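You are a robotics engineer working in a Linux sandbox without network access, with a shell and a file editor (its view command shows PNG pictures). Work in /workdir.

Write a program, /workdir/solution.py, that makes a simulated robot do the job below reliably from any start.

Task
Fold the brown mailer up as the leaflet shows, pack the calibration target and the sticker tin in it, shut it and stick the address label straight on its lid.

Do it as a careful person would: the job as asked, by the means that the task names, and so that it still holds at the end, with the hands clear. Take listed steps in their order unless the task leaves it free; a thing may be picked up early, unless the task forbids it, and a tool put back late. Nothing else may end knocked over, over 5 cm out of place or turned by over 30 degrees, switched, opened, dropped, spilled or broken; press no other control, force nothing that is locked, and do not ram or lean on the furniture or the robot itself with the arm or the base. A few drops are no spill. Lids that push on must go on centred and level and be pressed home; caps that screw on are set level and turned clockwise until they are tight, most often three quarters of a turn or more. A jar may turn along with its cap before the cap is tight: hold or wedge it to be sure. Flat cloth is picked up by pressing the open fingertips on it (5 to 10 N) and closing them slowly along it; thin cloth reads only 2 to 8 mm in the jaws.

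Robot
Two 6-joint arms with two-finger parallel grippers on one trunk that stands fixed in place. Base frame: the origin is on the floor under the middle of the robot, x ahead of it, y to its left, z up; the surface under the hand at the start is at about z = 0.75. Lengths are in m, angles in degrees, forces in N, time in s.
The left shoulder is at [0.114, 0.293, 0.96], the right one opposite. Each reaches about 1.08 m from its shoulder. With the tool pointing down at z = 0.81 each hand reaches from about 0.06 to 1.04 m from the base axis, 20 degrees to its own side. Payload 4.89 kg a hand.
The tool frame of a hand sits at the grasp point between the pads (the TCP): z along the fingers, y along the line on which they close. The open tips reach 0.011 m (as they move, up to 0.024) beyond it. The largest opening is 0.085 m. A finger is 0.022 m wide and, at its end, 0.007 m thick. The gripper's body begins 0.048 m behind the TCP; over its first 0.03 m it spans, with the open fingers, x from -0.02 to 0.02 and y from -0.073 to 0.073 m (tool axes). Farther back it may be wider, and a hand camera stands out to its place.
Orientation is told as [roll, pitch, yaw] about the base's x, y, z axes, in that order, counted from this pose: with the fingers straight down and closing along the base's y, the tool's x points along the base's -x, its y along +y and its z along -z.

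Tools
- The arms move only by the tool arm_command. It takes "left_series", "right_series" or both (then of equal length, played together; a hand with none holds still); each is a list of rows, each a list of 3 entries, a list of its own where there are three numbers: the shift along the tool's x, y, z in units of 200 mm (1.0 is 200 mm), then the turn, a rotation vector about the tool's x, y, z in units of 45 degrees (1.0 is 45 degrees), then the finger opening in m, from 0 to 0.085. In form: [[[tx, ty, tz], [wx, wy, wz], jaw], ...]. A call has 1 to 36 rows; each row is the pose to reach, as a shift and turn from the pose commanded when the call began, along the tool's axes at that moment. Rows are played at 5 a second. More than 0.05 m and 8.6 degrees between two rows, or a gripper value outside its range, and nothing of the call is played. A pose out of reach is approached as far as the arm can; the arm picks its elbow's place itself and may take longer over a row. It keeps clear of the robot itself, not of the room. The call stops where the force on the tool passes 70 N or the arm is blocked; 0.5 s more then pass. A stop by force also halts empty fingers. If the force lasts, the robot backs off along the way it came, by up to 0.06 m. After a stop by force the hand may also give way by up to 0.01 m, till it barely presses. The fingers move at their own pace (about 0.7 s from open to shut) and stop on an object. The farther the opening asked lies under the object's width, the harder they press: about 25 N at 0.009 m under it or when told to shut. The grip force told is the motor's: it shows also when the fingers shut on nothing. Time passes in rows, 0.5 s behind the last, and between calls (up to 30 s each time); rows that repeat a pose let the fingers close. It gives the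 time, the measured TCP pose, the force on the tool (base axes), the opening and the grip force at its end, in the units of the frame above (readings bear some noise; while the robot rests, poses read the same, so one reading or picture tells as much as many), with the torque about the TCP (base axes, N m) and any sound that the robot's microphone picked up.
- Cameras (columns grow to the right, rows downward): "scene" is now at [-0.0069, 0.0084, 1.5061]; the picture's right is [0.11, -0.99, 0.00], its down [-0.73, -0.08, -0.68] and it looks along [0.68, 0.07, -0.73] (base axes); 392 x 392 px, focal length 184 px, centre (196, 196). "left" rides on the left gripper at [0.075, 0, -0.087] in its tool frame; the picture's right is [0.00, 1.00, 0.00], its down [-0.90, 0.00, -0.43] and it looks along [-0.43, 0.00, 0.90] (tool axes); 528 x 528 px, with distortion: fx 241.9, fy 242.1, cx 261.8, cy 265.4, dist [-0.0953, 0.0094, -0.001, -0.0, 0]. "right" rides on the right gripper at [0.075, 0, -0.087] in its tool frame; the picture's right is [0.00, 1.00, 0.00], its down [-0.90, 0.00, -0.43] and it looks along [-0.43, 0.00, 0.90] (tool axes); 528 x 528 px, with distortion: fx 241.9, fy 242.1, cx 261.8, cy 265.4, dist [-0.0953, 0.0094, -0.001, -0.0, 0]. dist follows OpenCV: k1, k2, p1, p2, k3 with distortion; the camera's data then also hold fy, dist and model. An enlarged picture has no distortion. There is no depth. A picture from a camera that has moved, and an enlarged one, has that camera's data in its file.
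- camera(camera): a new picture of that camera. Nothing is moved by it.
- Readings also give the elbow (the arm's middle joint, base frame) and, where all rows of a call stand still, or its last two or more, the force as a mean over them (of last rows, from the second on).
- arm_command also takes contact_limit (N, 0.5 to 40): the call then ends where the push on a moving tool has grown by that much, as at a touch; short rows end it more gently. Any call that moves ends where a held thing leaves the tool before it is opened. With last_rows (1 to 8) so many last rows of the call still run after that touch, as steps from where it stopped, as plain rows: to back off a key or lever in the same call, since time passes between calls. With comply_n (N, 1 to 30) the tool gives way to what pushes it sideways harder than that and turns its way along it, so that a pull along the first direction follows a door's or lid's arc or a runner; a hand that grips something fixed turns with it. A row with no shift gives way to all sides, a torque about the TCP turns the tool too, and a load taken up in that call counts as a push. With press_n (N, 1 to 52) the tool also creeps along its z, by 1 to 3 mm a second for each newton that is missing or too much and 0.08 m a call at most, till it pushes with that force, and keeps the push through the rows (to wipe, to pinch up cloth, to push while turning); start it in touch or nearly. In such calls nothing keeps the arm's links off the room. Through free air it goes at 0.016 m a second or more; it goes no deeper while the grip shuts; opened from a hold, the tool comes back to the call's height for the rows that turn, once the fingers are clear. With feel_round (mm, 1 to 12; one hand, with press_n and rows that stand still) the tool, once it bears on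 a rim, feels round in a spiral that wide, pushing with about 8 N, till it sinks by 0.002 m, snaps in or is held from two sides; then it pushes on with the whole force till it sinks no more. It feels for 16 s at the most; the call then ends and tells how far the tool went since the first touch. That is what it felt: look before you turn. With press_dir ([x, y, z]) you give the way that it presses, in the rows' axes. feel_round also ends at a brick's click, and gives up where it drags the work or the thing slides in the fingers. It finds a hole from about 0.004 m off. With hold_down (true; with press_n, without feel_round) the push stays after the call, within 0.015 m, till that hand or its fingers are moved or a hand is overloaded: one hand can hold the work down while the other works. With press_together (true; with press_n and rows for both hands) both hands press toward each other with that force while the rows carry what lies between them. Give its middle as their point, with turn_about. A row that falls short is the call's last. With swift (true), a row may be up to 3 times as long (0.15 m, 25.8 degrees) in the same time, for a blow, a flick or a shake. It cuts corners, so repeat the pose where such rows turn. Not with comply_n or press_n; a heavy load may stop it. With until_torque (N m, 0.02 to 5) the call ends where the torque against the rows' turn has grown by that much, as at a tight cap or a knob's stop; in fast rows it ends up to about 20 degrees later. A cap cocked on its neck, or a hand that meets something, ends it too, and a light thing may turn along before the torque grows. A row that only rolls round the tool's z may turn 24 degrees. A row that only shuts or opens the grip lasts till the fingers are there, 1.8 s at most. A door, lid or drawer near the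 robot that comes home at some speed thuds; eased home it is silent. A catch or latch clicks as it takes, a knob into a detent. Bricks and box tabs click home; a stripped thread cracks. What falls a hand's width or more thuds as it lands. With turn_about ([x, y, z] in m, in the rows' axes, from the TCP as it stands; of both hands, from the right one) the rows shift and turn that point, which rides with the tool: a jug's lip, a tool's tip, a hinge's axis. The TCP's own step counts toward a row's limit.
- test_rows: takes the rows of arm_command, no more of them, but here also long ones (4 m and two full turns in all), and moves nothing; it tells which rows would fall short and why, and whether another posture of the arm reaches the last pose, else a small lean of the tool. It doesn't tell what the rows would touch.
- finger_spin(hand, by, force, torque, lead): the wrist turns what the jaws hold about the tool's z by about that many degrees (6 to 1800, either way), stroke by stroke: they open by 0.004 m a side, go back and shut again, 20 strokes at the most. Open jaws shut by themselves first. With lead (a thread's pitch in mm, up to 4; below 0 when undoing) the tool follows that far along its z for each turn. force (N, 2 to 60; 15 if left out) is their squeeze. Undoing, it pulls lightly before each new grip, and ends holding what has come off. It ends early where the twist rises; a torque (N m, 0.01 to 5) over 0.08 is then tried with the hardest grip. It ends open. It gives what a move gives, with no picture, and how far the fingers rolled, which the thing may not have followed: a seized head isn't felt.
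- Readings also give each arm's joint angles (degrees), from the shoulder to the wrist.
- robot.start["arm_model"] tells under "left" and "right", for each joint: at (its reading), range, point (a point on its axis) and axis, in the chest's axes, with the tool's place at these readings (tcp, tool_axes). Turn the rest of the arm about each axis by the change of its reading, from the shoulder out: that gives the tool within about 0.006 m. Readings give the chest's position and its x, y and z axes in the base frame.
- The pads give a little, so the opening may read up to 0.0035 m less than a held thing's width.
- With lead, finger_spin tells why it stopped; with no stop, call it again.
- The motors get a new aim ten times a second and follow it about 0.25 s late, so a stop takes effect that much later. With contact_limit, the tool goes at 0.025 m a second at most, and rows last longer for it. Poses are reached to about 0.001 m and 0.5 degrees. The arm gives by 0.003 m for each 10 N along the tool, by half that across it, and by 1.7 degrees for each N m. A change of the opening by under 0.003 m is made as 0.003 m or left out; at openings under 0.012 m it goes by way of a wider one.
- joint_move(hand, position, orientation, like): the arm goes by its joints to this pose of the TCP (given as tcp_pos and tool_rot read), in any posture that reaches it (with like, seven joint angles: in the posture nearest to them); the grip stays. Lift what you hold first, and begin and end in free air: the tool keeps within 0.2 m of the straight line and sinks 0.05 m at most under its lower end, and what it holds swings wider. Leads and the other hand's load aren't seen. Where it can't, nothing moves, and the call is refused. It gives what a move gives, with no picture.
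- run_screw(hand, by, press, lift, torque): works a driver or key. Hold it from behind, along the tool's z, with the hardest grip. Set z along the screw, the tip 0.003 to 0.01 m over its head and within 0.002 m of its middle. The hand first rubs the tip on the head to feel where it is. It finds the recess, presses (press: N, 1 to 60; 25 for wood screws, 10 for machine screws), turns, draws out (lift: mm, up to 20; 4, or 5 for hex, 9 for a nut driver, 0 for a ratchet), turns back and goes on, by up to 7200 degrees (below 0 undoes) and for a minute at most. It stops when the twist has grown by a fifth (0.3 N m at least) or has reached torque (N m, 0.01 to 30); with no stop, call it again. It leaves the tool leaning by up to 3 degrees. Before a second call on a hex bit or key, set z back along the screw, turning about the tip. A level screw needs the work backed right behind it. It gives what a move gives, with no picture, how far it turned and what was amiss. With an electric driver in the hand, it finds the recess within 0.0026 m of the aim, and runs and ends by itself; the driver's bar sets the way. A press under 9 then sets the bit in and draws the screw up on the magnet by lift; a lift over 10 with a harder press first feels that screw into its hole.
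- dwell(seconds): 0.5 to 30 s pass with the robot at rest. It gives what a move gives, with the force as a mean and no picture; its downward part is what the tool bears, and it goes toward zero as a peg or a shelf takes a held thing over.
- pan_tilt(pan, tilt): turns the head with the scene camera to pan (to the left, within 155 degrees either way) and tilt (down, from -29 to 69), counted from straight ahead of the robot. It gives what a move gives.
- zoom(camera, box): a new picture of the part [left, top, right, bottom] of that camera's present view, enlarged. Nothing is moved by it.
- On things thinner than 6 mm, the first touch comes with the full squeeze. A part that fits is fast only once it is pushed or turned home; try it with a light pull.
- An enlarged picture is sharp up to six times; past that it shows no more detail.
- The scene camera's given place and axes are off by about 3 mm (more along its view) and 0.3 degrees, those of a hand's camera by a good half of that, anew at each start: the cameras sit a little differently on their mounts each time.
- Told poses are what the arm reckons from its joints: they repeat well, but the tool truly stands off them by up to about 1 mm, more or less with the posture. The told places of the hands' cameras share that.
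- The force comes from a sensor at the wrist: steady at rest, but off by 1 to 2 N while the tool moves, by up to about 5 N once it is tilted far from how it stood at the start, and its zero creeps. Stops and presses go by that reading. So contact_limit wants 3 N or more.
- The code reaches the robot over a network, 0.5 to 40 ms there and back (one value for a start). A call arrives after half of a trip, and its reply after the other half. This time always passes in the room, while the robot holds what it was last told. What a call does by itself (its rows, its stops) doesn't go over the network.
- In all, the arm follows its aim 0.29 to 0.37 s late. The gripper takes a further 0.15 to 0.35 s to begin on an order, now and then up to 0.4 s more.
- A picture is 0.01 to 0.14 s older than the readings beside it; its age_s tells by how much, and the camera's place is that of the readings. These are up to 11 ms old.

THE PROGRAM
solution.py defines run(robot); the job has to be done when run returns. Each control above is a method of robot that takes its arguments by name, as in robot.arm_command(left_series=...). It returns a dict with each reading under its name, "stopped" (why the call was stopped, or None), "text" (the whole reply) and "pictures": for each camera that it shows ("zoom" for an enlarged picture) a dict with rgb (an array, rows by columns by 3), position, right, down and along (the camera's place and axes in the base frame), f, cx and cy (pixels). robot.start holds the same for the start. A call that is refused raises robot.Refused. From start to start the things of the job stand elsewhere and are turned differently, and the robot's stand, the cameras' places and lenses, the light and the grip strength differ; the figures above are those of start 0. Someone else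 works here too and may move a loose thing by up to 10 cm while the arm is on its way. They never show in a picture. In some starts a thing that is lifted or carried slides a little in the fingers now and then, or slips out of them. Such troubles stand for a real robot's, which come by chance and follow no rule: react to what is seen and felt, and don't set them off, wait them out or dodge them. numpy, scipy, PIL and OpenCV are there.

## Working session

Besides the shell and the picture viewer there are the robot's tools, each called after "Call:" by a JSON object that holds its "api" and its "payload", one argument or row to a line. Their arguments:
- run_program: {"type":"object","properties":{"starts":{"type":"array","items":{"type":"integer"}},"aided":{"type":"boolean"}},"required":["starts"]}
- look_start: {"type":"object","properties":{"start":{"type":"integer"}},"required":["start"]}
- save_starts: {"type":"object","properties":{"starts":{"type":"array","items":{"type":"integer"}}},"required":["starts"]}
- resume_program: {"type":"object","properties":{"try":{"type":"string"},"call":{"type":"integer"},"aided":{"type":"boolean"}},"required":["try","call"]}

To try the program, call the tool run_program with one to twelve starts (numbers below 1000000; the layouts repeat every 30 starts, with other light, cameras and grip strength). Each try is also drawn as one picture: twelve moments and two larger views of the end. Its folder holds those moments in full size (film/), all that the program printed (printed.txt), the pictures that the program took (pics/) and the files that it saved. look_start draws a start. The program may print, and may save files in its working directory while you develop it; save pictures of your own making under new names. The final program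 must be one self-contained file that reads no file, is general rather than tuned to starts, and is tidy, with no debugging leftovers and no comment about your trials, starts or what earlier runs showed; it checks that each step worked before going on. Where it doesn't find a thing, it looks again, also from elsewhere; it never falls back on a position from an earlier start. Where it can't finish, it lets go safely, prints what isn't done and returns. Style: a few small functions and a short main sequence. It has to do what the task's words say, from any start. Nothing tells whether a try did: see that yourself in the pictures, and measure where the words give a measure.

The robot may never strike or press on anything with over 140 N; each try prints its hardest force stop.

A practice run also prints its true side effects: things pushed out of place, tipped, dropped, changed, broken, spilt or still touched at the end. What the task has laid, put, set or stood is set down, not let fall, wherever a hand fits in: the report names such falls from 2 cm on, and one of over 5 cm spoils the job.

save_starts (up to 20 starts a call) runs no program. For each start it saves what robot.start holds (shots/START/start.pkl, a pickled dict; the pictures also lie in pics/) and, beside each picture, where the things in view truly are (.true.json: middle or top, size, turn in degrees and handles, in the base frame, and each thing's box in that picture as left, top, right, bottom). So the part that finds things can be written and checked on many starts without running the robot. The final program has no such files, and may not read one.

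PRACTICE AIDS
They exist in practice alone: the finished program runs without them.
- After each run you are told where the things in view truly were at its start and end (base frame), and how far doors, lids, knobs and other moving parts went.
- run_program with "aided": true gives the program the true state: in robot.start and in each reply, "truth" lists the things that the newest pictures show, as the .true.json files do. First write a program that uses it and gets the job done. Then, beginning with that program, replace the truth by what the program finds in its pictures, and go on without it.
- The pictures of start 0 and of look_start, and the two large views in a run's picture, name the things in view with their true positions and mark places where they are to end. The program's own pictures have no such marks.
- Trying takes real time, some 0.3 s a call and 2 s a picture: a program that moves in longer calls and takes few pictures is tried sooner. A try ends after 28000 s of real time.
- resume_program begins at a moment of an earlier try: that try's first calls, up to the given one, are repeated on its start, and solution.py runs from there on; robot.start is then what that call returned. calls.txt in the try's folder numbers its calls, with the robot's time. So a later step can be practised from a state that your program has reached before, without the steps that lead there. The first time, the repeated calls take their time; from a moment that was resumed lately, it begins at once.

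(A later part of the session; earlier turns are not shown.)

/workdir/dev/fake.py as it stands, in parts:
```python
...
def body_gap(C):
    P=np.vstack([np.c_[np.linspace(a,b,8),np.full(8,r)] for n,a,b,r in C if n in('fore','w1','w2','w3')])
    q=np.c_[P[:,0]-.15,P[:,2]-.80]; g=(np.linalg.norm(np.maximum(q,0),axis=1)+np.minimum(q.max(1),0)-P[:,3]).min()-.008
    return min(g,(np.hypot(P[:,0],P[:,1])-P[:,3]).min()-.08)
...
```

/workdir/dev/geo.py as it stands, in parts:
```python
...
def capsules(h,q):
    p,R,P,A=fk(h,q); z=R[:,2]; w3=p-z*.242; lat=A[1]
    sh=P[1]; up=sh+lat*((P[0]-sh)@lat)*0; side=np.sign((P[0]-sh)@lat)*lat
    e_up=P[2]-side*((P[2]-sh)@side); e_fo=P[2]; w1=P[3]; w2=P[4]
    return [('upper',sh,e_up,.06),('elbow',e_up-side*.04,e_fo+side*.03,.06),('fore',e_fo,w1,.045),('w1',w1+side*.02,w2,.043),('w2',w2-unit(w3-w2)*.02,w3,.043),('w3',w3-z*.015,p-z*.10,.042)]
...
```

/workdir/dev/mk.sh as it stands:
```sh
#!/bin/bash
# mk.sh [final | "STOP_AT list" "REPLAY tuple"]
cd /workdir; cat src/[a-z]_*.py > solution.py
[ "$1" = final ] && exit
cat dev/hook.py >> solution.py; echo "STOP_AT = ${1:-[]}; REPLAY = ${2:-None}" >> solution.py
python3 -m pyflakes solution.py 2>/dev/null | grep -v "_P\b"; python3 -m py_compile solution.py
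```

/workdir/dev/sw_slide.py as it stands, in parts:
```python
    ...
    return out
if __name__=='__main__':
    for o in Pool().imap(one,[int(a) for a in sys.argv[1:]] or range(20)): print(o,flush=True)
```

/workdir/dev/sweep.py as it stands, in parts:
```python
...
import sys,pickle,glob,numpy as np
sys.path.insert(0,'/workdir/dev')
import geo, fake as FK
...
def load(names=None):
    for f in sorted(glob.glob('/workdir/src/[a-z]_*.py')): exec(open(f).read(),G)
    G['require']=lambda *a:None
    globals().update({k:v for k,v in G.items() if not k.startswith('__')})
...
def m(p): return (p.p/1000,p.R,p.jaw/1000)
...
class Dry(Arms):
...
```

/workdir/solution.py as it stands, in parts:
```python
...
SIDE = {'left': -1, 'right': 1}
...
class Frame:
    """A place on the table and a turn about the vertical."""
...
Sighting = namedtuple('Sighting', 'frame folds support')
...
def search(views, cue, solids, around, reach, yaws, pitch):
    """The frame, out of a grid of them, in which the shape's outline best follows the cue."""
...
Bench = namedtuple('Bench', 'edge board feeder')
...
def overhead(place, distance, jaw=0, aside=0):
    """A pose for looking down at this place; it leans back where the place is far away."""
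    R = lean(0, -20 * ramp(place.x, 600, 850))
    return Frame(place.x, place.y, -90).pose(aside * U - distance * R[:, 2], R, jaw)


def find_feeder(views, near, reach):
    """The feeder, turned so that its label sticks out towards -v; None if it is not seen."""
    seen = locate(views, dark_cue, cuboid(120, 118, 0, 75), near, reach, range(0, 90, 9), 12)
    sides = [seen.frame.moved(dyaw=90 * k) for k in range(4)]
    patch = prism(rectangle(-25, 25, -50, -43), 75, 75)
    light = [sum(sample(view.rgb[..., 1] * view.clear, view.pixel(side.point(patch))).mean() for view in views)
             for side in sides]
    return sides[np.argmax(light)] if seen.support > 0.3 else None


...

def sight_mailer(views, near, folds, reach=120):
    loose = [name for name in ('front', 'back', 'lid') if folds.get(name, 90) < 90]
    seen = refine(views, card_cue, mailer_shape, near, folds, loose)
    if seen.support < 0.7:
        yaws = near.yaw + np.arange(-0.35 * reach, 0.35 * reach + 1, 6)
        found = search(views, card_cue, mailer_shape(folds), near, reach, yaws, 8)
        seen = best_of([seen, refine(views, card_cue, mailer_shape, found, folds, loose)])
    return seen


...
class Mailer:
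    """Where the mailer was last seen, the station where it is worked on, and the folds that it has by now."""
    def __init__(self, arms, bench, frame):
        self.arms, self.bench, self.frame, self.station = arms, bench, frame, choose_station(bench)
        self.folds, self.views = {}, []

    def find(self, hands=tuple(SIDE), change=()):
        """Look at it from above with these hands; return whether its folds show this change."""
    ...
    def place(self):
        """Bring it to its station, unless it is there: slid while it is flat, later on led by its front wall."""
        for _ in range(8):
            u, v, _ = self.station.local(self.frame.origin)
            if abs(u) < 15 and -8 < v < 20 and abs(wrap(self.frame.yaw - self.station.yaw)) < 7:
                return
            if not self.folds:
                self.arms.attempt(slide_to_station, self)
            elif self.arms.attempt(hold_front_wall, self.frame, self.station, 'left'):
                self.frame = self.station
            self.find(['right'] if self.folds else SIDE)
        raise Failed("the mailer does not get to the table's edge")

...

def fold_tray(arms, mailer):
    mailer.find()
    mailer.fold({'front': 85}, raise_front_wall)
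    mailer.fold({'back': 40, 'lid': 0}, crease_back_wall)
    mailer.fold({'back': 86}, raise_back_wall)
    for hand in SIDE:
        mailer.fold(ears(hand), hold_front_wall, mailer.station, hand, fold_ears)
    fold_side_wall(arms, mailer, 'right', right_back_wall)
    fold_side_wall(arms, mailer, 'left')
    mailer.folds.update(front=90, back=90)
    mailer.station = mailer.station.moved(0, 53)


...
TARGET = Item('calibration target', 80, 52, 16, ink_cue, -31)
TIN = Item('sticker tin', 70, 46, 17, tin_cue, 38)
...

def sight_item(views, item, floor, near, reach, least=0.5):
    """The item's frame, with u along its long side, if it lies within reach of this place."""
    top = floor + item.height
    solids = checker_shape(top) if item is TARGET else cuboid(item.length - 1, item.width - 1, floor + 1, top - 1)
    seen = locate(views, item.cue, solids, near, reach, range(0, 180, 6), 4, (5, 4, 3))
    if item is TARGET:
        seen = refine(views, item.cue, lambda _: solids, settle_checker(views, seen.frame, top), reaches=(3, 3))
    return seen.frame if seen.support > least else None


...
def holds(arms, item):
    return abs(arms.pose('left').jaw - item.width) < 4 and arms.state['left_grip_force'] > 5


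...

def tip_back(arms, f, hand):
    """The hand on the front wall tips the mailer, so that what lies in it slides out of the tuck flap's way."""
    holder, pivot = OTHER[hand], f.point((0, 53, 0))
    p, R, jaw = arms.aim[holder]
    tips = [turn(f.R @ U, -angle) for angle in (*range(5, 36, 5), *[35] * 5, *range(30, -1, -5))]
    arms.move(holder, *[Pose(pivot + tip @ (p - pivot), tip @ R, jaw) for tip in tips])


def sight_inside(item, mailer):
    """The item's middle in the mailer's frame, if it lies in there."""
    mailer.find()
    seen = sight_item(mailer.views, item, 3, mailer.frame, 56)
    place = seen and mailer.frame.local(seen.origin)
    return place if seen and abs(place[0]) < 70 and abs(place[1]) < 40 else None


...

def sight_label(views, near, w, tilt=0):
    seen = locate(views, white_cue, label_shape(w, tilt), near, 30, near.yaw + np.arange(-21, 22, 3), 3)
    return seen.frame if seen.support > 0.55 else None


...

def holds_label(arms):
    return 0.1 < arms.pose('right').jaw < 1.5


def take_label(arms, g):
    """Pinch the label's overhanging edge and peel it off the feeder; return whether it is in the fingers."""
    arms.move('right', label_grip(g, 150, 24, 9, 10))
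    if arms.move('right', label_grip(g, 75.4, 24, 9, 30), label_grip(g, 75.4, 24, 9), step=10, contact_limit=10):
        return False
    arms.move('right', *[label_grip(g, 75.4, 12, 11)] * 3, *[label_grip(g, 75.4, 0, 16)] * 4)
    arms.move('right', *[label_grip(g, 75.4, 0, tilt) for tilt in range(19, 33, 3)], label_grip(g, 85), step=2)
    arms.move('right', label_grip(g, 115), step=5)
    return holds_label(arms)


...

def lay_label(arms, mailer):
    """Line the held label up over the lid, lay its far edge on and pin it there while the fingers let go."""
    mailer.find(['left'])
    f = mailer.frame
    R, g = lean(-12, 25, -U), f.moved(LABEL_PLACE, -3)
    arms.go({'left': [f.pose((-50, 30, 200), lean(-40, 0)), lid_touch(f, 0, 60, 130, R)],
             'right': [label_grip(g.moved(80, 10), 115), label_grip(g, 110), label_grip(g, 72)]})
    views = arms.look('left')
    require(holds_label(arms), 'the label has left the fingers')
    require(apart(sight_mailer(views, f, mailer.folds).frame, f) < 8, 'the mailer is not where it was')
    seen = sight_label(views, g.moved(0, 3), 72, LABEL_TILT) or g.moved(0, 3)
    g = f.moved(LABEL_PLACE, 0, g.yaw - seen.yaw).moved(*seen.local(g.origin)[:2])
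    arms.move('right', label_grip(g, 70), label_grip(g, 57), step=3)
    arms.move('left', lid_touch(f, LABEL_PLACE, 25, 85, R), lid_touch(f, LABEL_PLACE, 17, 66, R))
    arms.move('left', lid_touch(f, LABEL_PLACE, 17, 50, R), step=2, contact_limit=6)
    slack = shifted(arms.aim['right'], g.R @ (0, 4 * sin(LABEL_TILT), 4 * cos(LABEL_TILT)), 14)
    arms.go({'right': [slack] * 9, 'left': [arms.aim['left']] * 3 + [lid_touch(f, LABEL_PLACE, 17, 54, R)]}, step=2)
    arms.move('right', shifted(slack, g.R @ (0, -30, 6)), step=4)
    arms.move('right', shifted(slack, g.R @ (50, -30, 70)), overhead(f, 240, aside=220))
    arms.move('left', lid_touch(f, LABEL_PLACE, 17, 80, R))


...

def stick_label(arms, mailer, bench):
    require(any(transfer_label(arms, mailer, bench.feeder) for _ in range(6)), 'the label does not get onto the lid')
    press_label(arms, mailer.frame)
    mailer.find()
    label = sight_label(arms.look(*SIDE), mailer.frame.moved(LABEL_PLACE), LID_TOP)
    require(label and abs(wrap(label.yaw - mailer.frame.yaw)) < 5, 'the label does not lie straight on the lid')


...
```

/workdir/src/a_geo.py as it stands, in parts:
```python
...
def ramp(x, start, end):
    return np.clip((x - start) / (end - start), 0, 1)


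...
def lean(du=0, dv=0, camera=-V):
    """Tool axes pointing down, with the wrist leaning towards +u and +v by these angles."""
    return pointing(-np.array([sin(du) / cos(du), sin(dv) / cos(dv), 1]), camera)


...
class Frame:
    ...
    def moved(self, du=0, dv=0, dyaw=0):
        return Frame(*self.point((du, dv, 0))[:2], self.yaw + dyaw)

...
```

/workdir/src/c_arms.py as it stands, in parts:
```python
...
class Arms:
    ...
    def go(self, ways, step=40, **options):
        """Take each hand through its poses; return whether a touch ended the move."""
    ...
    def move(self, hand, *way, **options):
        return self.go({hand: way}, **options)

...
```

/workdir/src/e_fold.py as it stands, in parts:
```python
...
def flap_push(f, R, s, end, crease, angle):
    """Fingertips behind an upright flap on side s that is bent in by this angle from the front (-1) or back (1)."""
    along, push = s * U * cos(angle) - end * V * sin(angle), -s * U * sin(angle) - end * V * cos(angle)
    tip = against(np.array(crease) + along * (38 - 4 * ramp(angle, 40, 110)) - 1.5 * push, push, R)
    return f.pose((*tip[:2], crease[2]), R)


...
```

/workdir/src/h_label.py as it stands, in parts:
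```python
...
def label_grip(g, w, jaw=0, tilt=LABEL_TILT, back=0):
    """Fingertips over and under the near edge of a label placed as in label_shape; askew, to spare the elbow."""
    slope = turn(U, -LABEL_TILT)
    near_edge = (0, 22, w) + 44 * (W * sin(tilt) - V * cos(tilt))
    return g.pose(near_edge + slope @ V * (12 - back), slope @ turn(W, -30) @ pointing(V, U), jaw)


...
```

```bash
cd /workdir; cat > dev/plan_rows.py <<'E'
"""collect all rows of the job for virtual stations -> /workdir/dev/rows.pkl (for test_rows probing)"""
import sys; sys.path.insert(0,"/workdir/dev")
import sweep
from sweep import *
G=sweep.G
class Rec(Arms):
    def __init__(s):
        s.aim={h:overhead(Frame(600,60,-90),240,aside=SIDE[h]*150) for h in SIDE}; s.trail=[]; s.all=[]; s.tag=''; s.state={'left_grip_force':20}; s.label=False
    clicked=property(lambda s:True,lambda s,v:None)
    def pose(s,h): return s.aim[h]
    def force(s,h): return np.zeros(3)
    def wait(s,t): pass
    def look(s,*h): return []
    def pinches_card(s,h): return True
    def play(s,rows,**o):
        n=len(next(iter(rows.values())))
        for i in range(n):
            for h,p in rows.items(): s.aim[h]=p[i]
            if i%2==0 or i==n-1: s.all.append((s.tag,{h:(s.aim[h].p,s.aim[h].R,s.aim[h].jaw) for h in SIDE}))
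        return n,False
NAMES='raise_front_wall crease_back_wall raise_back_wall hold_front_wall fold_ears right_back_wall raise_side_wall lock_side_wall find_item pick put fold_wing crease_tuck close_lid find_label take_label lay_label press_label tip_back'.split()
ORIG={n:G[n] for n in NAMES}
def one(edge,y,dv=0,feeder=None,board=None):
    a=Rec(); b=Bench(Frame(edge,0,-90),board or Frame(edge+180,y+330,-100),feeder or Frame(edge+160,y-340,-80))
    G['choose_station']=lambda b:Frame(edge+22+dv,y,-90)
    G['sight_mailer']=lambda v,near,folds,*k:Sighting(near,folds,1); G['misfit']=lambda *k:0
    G['sight_item']=lambda v,item,floor,near,reach,**k:near
    G['holds']=lambda a,item:a.aim['left'].jaw==item.width-10; G['find_feeder']=lambda v,near,r:near; G['sight_label']=lambda v,near,*k:near
    G['holds_label']=lambda a:a.label; done=set()
    G['sight_inside']=lambda item,m:(m.find(),np.zeros(3) if item.name in done else None)[1]
    def hook(n):
        def w(*k,**kw):
            old=a.tag; a.tag=n+''.join(' '+x for x in k if isinstance(x,str)); r=ORIG[n](*k,**kw); a.tag='after '+a.tag
            if n=='put': done.add(k[1].name)
            if n=='take_label': a.label=r=True
            if n=='lay_label': a.label=False
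            return r
        G[n]=w
    for n in ORIG: hook(n)
    M=Mailer(a,b,G['choose_station'](b)); G['fold_tray'](a,M); G['pack'](a,TARGET,M,b); G['pack'](a,TIN,M,b)
    G['hold_front_wall'](a,M.frame,M.station,'left',G['tip_back']); G['shut'](a,M); G['stick_label'](a,M,b)
    return a.all
if __name__=='__main__':
    out={k:one(*k) for k in eval(sys.argv[1])}
    if len(sys.argv)>2: out={k:[r for r in v if re.search(sys.argv[2],r[0])] for k,v in out.items()}
    print({k:len(v) for k,v in out.items()}); pickle.dump(out,open('/workdir/dev/rows.pkl','wb'))
E
cat > dev/probe.py <<'E'
import pickle, re, numpy as np
from scipy.spatial.transform import Rotation
DOWN=np.diag([-1.,1,-1])
def run(robot):
    S=robot.start; out=[]
    P={h:(np.array(S[h+'_tcp_pos'])*1000,Rotation.from_euler('xyz',S[h+'_tool_rot'],degrees=True).as_matrix()@DOWN) for h in('left','right')}
    for key,rows in pickle.load(open('/workdir/dev/rows.pkl','rb')).items():
        k=0
        while k<len(rows):
            n=36
            while True:
                ch=rows[k:k+n]
                kw={h+'_series':[[((r[h][0]-p)@R/200).tolist(),(Rotation.from_matrix(R.T@r[h][1]).as_rotvec(degrees=True)/45).tolist(),float(r[h][2])/1000] for _,r in ch] for h,(p,R) in P.items()}
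                try: t=robot.test_rows(**kw)['text']; break
                except robot.Refused as e:
                    n=n//2
                    if n==0: t=str(e); n=1; break
            out.append((key,k,[c[0] for c in ch],t)); k+=n
    pickle.dump(out,open('probe.pkl','wb'))
E
python3 dev/plan_rows.py "[(390,y,-6) for y in (-40,30,90,170)]+[(590,y,6) for y in (-80,60,200)]"; cp dev/probe.py solution.py
```

```text
{(390, -40, -6): 886, (390, 30, -6): 885, (390, 90, -6): 885, (390, 170, -6): 886, (590, -80, 6): 883, (590, 60, 6): 881, (590, 200, 6): 883}
```

Call:
{"api": "run_program", "payload": {
  "starts": [11],
  "aided": true
}}

```text
start 11: the program ran to its end; ended at 7 s after 175 calls; force stops 0; side effects: none; picture: runs/060_start11/film.png
truly, at the start (base frame, m): brown mailer middle [0.554, 0.001, 0.751], turned -53.0 degrees; calibration target middle [0.544, 0.431, 0.766], turned -99.0 degrees; brown mailer inside top [0.557, 0.003, 0.753], turned -53.0 degrees; sticker tin middle [0.628, 0.41, 0.766], turned -111.0 degrees; address label middle [0.486, -0.265, 0.825], turned -80.0 degrees; kitting board middle [0.581, 0.422, 0.754], turned -104.0 degrees; brown mailer right front ear middle [0.555, -0.133, 0.751], turned to -0.0 degrees (shut 90.0, open 0.0); brown mailer right outer wall middle [0.624, -0.093, 0.751], turned to -0.0 degrees (shut 90.0, open 0.0); brown mailer front wall middle [0.49, -0.047, 0.751], turned to 0.0 degrees (shut 90.0, open 0.0); label feeder middle [0.546, -0.254, 0.787], turned -80.0 degrees; brown mailer right wall top middle [0.644, -0.119, 0.751], turned to -0.0 degrees (shut 90.0, open 0.0); brown mailer right inner wall middle [0.663, -0.144, 0.751], turned to -0.0 degrees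 (shut 90.0, open 0.0); brown mailer right back ear middle [0.681, -0.037, 0.751], turned to 0.0 degrees (shut 90.0, open 0.0); brown mailer back wall middle [0.618, 0.049, 0.751], turned to -0.0 degrees (shut 90.0, open 0.0); table scale tare button middle [0.694, 0.72, 0.769], slid to -0.0 (shut 0.0, open 0.002); brown mailer left front ear middle [0.426, 0.039, 0.751], turned to -0.0 degrees (shut 90.0, open 0.0)
truly, at the end (base frame, m): brown mailer middle [0.554, 0.001, 0.751], turned -53.0 degrees; calibration target middle [0.544, 0.431, 0.766], turned -99.0 degrees; brown mailer inside top [0.557, 0.003, 0.753], turned -53.0 degrees; sticker tin middle [0.628, 0.41, 0.766], turned -111.0 degrees; address label middle [0.486, -0.265, 0.825], turned -80.0 degrees; kitting board middle [0.581, 0.422, 0.754], turned -104.0 degrees; brown mailer right front ear middle [0.555, -0.133, 0.751], turned to -0.0 degrees (shut 90.0, open 0.0); brown mailer right outer wall middle [0.624, -0.093, 0.751], turned to -0.0 degrees (shut 90.0, open 0.0); brown mailer front wall middle [0.49, -0.047, 0.751], turned to 0.0 degrees (shut 90.0, open 0.0); label feeder middle [0.546, -0.254, 0.787], turned -80.0 degrees; brown mailer right wall top middle [0.644, -0.119, 0.751], turned to -0.0 degrees (shut 90.0, open 0.0); brown mailer right inner wall middle [0.663, -0.144, 0.751], turned to -0.0 degrees (shut 90.0, open 0.0); brown mailer right back ear middle [0.681, -0.037, 0.751], turned to 0.0 degrees (shut 90.0, open 0.0); brown mailer back wall middle [0.618, 0.049, 0.751], turned to -0.0 degrees (shut 90.0, open 0.0); table scale tare button middle [0.694, 0.72, 0.769], slid to -0.0 (shut 0.0, open 0.002); brown mailer left front ear middle [0.426, 0.039, 0.751], turned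 to -0.0 degrees (shut 90.0, open 0.0)
truly, parts that move: brown mailer right front ear turns from 90 (shut) to 0 (open) degrees: -0 at the start, -0 to -0 on the way, -0 at the end; brown mailer right outer wall turns from 90 (shut) to 0 (open) degrees: -0 at the start, -0 to -0 on the way, -0 at the end; brown mailer front wall turns from 90 (shut) to 0 (open) degrees: 0 at the start, 0 to 0 on the way, 0 at the end; brown mailer right wall top turns from 90 (shut) to 0 (open) degrees: -0 at the start, -0 to -0 on the way, -0 at the end; brown mailer right inner wall turns from 90 (shut) to 0 (open) degrees: -0 at the start, -0 to -0 on the way, -0 at the end; brown mailer right back ear turns from 90 (shut) to 0 (open) degrees: 0 at the start, 0 to 0 on the way, 0 at the end; brown mailer back wall turns from 90 (shut) to 0 (open) degrees: -0 at the start, -0 to -0 on the way, -0 at the end; table scale tare button slides from 0 (shut) to 2 (open) mm: -0 at the start, -0 to -0 on the way, -0 at the end
```

```bash
cd /workdir; dev/mk.sh final; python3 - <<'E'
import pickle,glob,collections
o=pickle.load(open(sorted(glob.glob('/workdir/runs/*/probe.pkl'))[-1],'rb'))
print(len(o)); c=collections.Counter(t for *_,t in o); print(c.most_common(1))
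for key,k,tags,t in [x for x in o if x[3]!=c.most_common(1)[0][0]][:3]: print(key,k,t[:700])
E
```

```text
175
[('every row is in reach', 166)]
(390, -40, -6) 0 right hand would fall short: row 10, 11, 12, 13, 14, 15, 16, 17, 18 (row 10: the arm would meet the robot's body; short by 0.013 m and 0.0 degrees; another posture of the arm reaches the last pose)
(390, -40, -6) 756 right hand would fall short: row 22, 23, 24, 25, 26, 27, 28, 29, 30, 31, 32, 33, 34, 35, 36 (row 22: the arm would meet the robot's body; short by 0.002 m and 6.0 degrees; no clear posture reaches the last pose from here; it does with the tool turned by [-4.0, -14.0, 4.0] degrees about the base axes)
(390, 30, -6) 0 right hand would fall short: row 9, 10, 11, 12, 13, 14, 15, 16, 17 (row 9: the arm would meet the robot's body; short by 0.013 m and 0.0 degrees; another posture of the arm reaches the last pose)
```

```bash
cd /workdir; cat > dev/probe_show.py <<'E'
import pickle,glob,re
o=pickle.load(open(sorted(glob.glob('/workdir/runs/*/probe.pkl'))[-1],'rb'))
for key,k,tags,t in o:
    for h,rows,why in re.findall(r'(\w+) hand would fall short: row ([\d, ]+) \(([^)]*)\)',t):
        rows=[int(x) for x in rows.split(',')]
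        print(key,k,h,f'{rows[0]}-{rows[-1]}({len(rows)})',sorted({tags[r-1] for r in rows}),why.replace("the arm would meet the robot's ",'')[:170])
E
python3 dev/probe_show.py; sed -n '/def body_gap/,/^def /p;/def margins/,/^def /p' dev/fake.py
```

```text
(390, -40, -6) 0 right 10-18(9) ['raise_front_wall'] row 10: body; short by 0.013 m and 0.0 degrees; another posture of the arm reaches the last pose
(390, -40, -6) 756 right 22-36(15) ['take_label'] row 22: body; short by 0.002 m and 6.0 degrees; no clear posture reaches the last pose from here; it does with the tool turned by [-4.0, -14.0, 4.0] degrees about the bas
(390, 30, -6) 0 right 9-17(9) ['raise_front_wall'] row 9: body; short by 0.013 m and 0.0 degrees; another posture of the arm reaches the last pose
(390, 90, -6) 0 right 9-17(9) ['raise_front_wall'] row 9: body; short by 0.013 m and 0.0 degrees; another posture of the arm reaches the last pose
(390, 170, -6) 0 right 10-18(9) ['raise_front_wall'] row 10: body; short by 0.013 m and 0.0 degrees; another posture of the arm reaches the last pose
(390, 170, -6) 144 left 24-36(13) ['fold_ears left'] row 24: body; short by 0.008 m and 7.0 degrees; another posture of the arm reaches the last pose
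(390, 170, -6) 180 left 4-4(1) ['fold_ears left'] row 4: body; short by 0.011 m and 0.0 degrees; another posture of the arm reaches the last pose
(590, 200, 6) 504 left 6-14(6) ['put'] row 6: the arm would meet the other arm; short by 0.004 m and 0.0 degrees; another posture of the arm reaches the last pose
(590, 200, 6) 684 right 22-24(3) ['after crease_tuck'] row 22: joint 3 at its end (1 is at the shoulder
def body_gap(C):
    P=np.vstack([np.c_[np.linspace(a,b,8),np.full(8,r)] for n,a,b,r in C if n in('fore','w1','w2','w3')])
    q=np.c_[P[:,0]-.15,P[:,2]-.80]; g=(np.linalg.norm(np.maximum(q,0),axis=1)+np.minimum(q.max(1),0)-P[:,3]).min()-.008
    return min(g,(np.hypot(P[:,0],P[:,1])-P[:,3]).min()-.08)
def table_link_gap(C,edge):
def margins(h,q):
    rg=np.array(AM[h]['range'])[IDX].copy(); rg[2]=(20,154); m=np.minimum(q-rg[:,0],rg[:,1]-q); return m.min(),int(m.argmin())
class Fake(Dev):
    def __init__(s,start=4,edge=.492):
        s.edge=edge
        st=pickle.load(open(f'/workdir/shots/{start}/start.pkl','rb'))
        s.q={h:np.array(st[h+'_joint angles'])[IDX] for h in SIDE}; s.cmd={h:fk(h,s.q[h])[:2] for h in SIDE}; s.jaw={h:.085 for h in SIDE}
        s.worst={}; s.out=[]; s.rows=0; s.time=0; s.last={}
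    def keep(s,k,v,info=''):
        if k not in s.worst or v<s.worst[k][0]: s.worst[k]=(v,info)
    def call(s,paths,**kw):
        n=len(next(iter(paths.values()))); s.time+=.5+.2*n
        for i in range(n):
            for h,path in paths.items():
                p,R,j=path[i]; s.cmd[h]=(p,R); s.jaw[h]=j
                if i%2 and i<n-1: continue
                q,e,m=ik(h,p,R,s.q[h]); s.keep('reach',-e*1000,h[0])
                if e<.002: s.q[h]=q
                v,k=margins(h,q); s.keep('joint',v,h[0]+str(k)); s.keep('body',body_gap(capsules(h,q))*1000,h[0]); s.keep('table',table_link_gap(capsules(h,q),s.edge)*1000,h[0])
            if i%3==0 or i==n-1:
                g=arm_gap(s.q['left'],s.q['right']); s.keep('arms',g[0]*1000,g[1]+'/'+g[2])
                if np.linalg.norm(s.cmd['left'][0]-s.cmd['right'][0])<.22 and (i%6==0 or i==n-1): s.keep('hands',1000*hand_gap(*[(*s.cmd[h],s.jaw[h]) for h in SIDE]))
        return {'stopped':None,'text':''}
    def pose(s,h): return s.cmd[h]
    def st(s,f,tag,hs=None):
        lim={'reach':-.5,'joint':4,'body':8,'arms':35,'hands':10,'table':15}
        bad=' '.join(f'{k}={v:.0f}({i})' for k,(v,i) in s.worst.items() if v<lim[k])
        if bad: s.out.append(f'{tag}: {bad}')
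        s.worst={}
    def wait(s,t): s.time+=t
    def snap(s,*a,**k): pass
    def pic(s,*a,**k): pass
    def place(s,f,poses):
        for h,p in poses.items(): s.mv(h,[p])
        s.worst={}
```

```bash
cd /workdir; cat > /tmp/t.py <<'E'
import sys; sys.path.insert(0,'/workdir/dev')
import sweep
from sweep import *
np.set_printoptions(precision=0,suppress=True,linewidth=200)
def show(tag,h,poses):
    a=Dry(390); a.go({k:[overhead(Frame(450,60,-90),240,aside=SIDE[k]*150)] for k in SIDE}); a.move(h,*poses)
    C=geo.capsules(h,a.q[h]); print(tag,'gap %.0f'%(FK.body_gap(C)*1000),a.q[h],*[(n,p*1000,q*1000) for n,p,q,r in C if n in('fore','w1','w2','w3')])
f=Frame(406,90,-90)
for du,dv in((24,-24),(35,-24),(10,-24),(24,-18),(24,-15)):
    R=lean(du,dv); show((du,dv),'right',[f.pose((32,-135,60),R),f.pose((32,-120,-19),R)])
f=Frame(406,170,-90); s=-1
def at(end, angle, w=19):
    tilt = s * (1 - ramp(angle, 40, 110))
    return flap_push(f, lean(48 * tilt, -25) if end > 0 else lean(25 * tilt), s, end, (85 * s, 55 * end, w), angle)
for an in (0,40,80,110,160): show(an,'left',[at(1,an)])
g=Frame(550,-380,-80).moved(0,-61)
show('label','right',[label_grip(g,150,24,9,10),label_grip(g,75.4,24,9,30)])
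E
python3 /tmp/t.py; python3 - <<'E'
import pickle
for s,d in pickle.load(open('/workdir/dev/layouts.pkl','rb')).items(): print(s,d['edge'],[round(float(x)) for x in d['feeder']],end=' | ')
E
```

```text
(24, -24) gap 41 [ 52.  38. 138. 208.  94.  56.] ('fore', array([ 217., -209., 1294.]), array([ 233., -187.,  903.])) ('w1', array([ 249., -200.,  903.]), array([ 134., -109.,  903.])) ('w2', array([ 123., -122.,  892.]), array([186., -42., 956.])) ('w3', array([180., -48., 969.]), array([239.,  11., 836.]))
(35, -24) gap 9 [ 46.  45. 141. 225.  83.  55.] ('fore', array([ 262., -199., 1262.]), array([ 233., -229.,  872.])) ('w1', array([ 247., -243.,  872.]), array([ 141., -141.,  872.])) ('w2', array([ 131., -153.,  860.]), array([195., -85., 936.])) ('w3', array([190., -93., 947.]), array([244.,  -9., 826.]))
(10, -24) gap 20 [ 57.  34. 131. 186. 105.  57.] ('fore', array([ 181., -217., 1313.]), array([ 236., -131.,  935.])) ('w1', array([ 253., -142.,  935.]), array([129., -63., 935.])) ('w2', array([119., -79., 927.]), array([179.,  16., 971.])) ('w3', array([173.,  13., 984.]), array([236.,  38., 843.]))
(24, -18) gap 55 [ 49.  36. 138. 202.  88.  53.] ('fore', array([ 218., -229., 1305.]), array([ 248., -195.,  916.])) ('w1', array([ 263., -209.,  916.]), array([ 152., -112.,  916.])) ('w2', array([ 141., -125.,  906.]), array([210., -46., 964.])) ('w3', array([206., -51., 977.]), array([251.,  10., 839.]))
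(24, -15) gap 61 [ 47.  35. 138. 199.  85.  51.] ('fore', array([ 219., -238., 1310.]), array([ 255., -199.,  922.])) ('w1', array([ 270., -212.,  922.]), array([ 162., -113.,  922.])) ('w2', array([ 150., -126.,  912.]), array([223., -47., 967.])) ('w3', array([219., -53., 980.]), array([257.,   9., 841.]))
0 gap 130 [-34.  23. 150. 160.  41. -32.] ('fore', array([ 203.,  508., 1351.]), array([242., 534., 961.])) ('w1', array([231., 551., 961.]), array([313., 429., 961.])) ('w2', array([297., 418., 966.]), array([394., 483., 939.])) ('w3', array([389., 494., 948.]), array([436., 382., 848.]))
40 gap 124 [-36.  21. 154. 159.  42. -36.] ('fore', array([ 188.,  505., 1356.]), array([216., 526., 966.])) ('w1', array([205., 542., 966.]), array([291., 424., 966.])) ('w2', array([276., 412., 971.]), array([369., 481., 939.])) ('w3', array([365., 491., 948.]), array([411., 380., 848.]))
80 gap 120 [-16.  21. 160. 200.  65.  -8.] ('fore', array([ 208.,  456., 1357.]), array([202., 454., 965.])) ('w1', array([196., 473., 965.]), array([237., 332., 965.])) ('w2', array([219., 327., 958.]), array([328., 359., 997.])) ('w3', array([ 322.,  364., 1010.]), array([385., 313., 875.]))
110 gap 117 [  6.  20. 155. 200.  93.   6.] ('fore', array([ 205.,  397., 1359.]), array([236., 393., 968.])) ('w1', array([238., 413., 968.]), array([222., 267., 968.])) ('w2', array([204., 269., 959.]), array([ 312.,  257., 1010.])) ('w3', array([ 306.,  257., 1023.]), array([372., 257., 881.]))
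160 gap 123 [ 11.  21. 151. 197.  95.  10.] ('fore', array([ 208.,  383., 1357.]), array([261., 373., 968.])) ('w1', array([265., 392., 968.]), array([237., 248., 968.])) ('w2', array([219., 252., 960.]), array([ 326.,  231., 1010.])) ('w3', array([ 319.,  231., 1023.]), array([386., 231., 881.]))
label gap 20 [ -4.  56. 160. 276. 108. -98.] ('fore', array([ 412., -440., 1197.]), array([ 182., -422.,  881.])) ('w1', array([ 180., -442.,  881.]), array([ 191., -296.,  881.])) ('w2', array([ 182., -295.,  863.]), array([ 241., -300.,  967.])) ('w3', array([ 229., -294.,  974.]), array([ 355., -352.,  900.]))
0 490 [733, -170, -76] | 1 440 [608, -229, -100] | 2 540 [745, -330, -60] | 3 490 [678, -355, -100] | 4 490 [697, -247, -128] | 5 540 [783, -373, -113] | 6 440 [676, -368, -106] | 7 490 [713, -266, -107] | 8 490 [733, -351, -98] | 9 440 [662, -284, -113] | 10 590 [744, -363, -63] | 11 390 [546, -254, -80] | 12 440 [590, -257, -70] | 13 440 [576, -341, -103] | 14 540 [684, -171, -102] | 15 540 [677, -355, -91] | 16 490 [643, -338, -90] | 17 490 [673, -318, -82] | 18 540 [746, -207, -76] | 19 490 [706, -281, -118] | 
```

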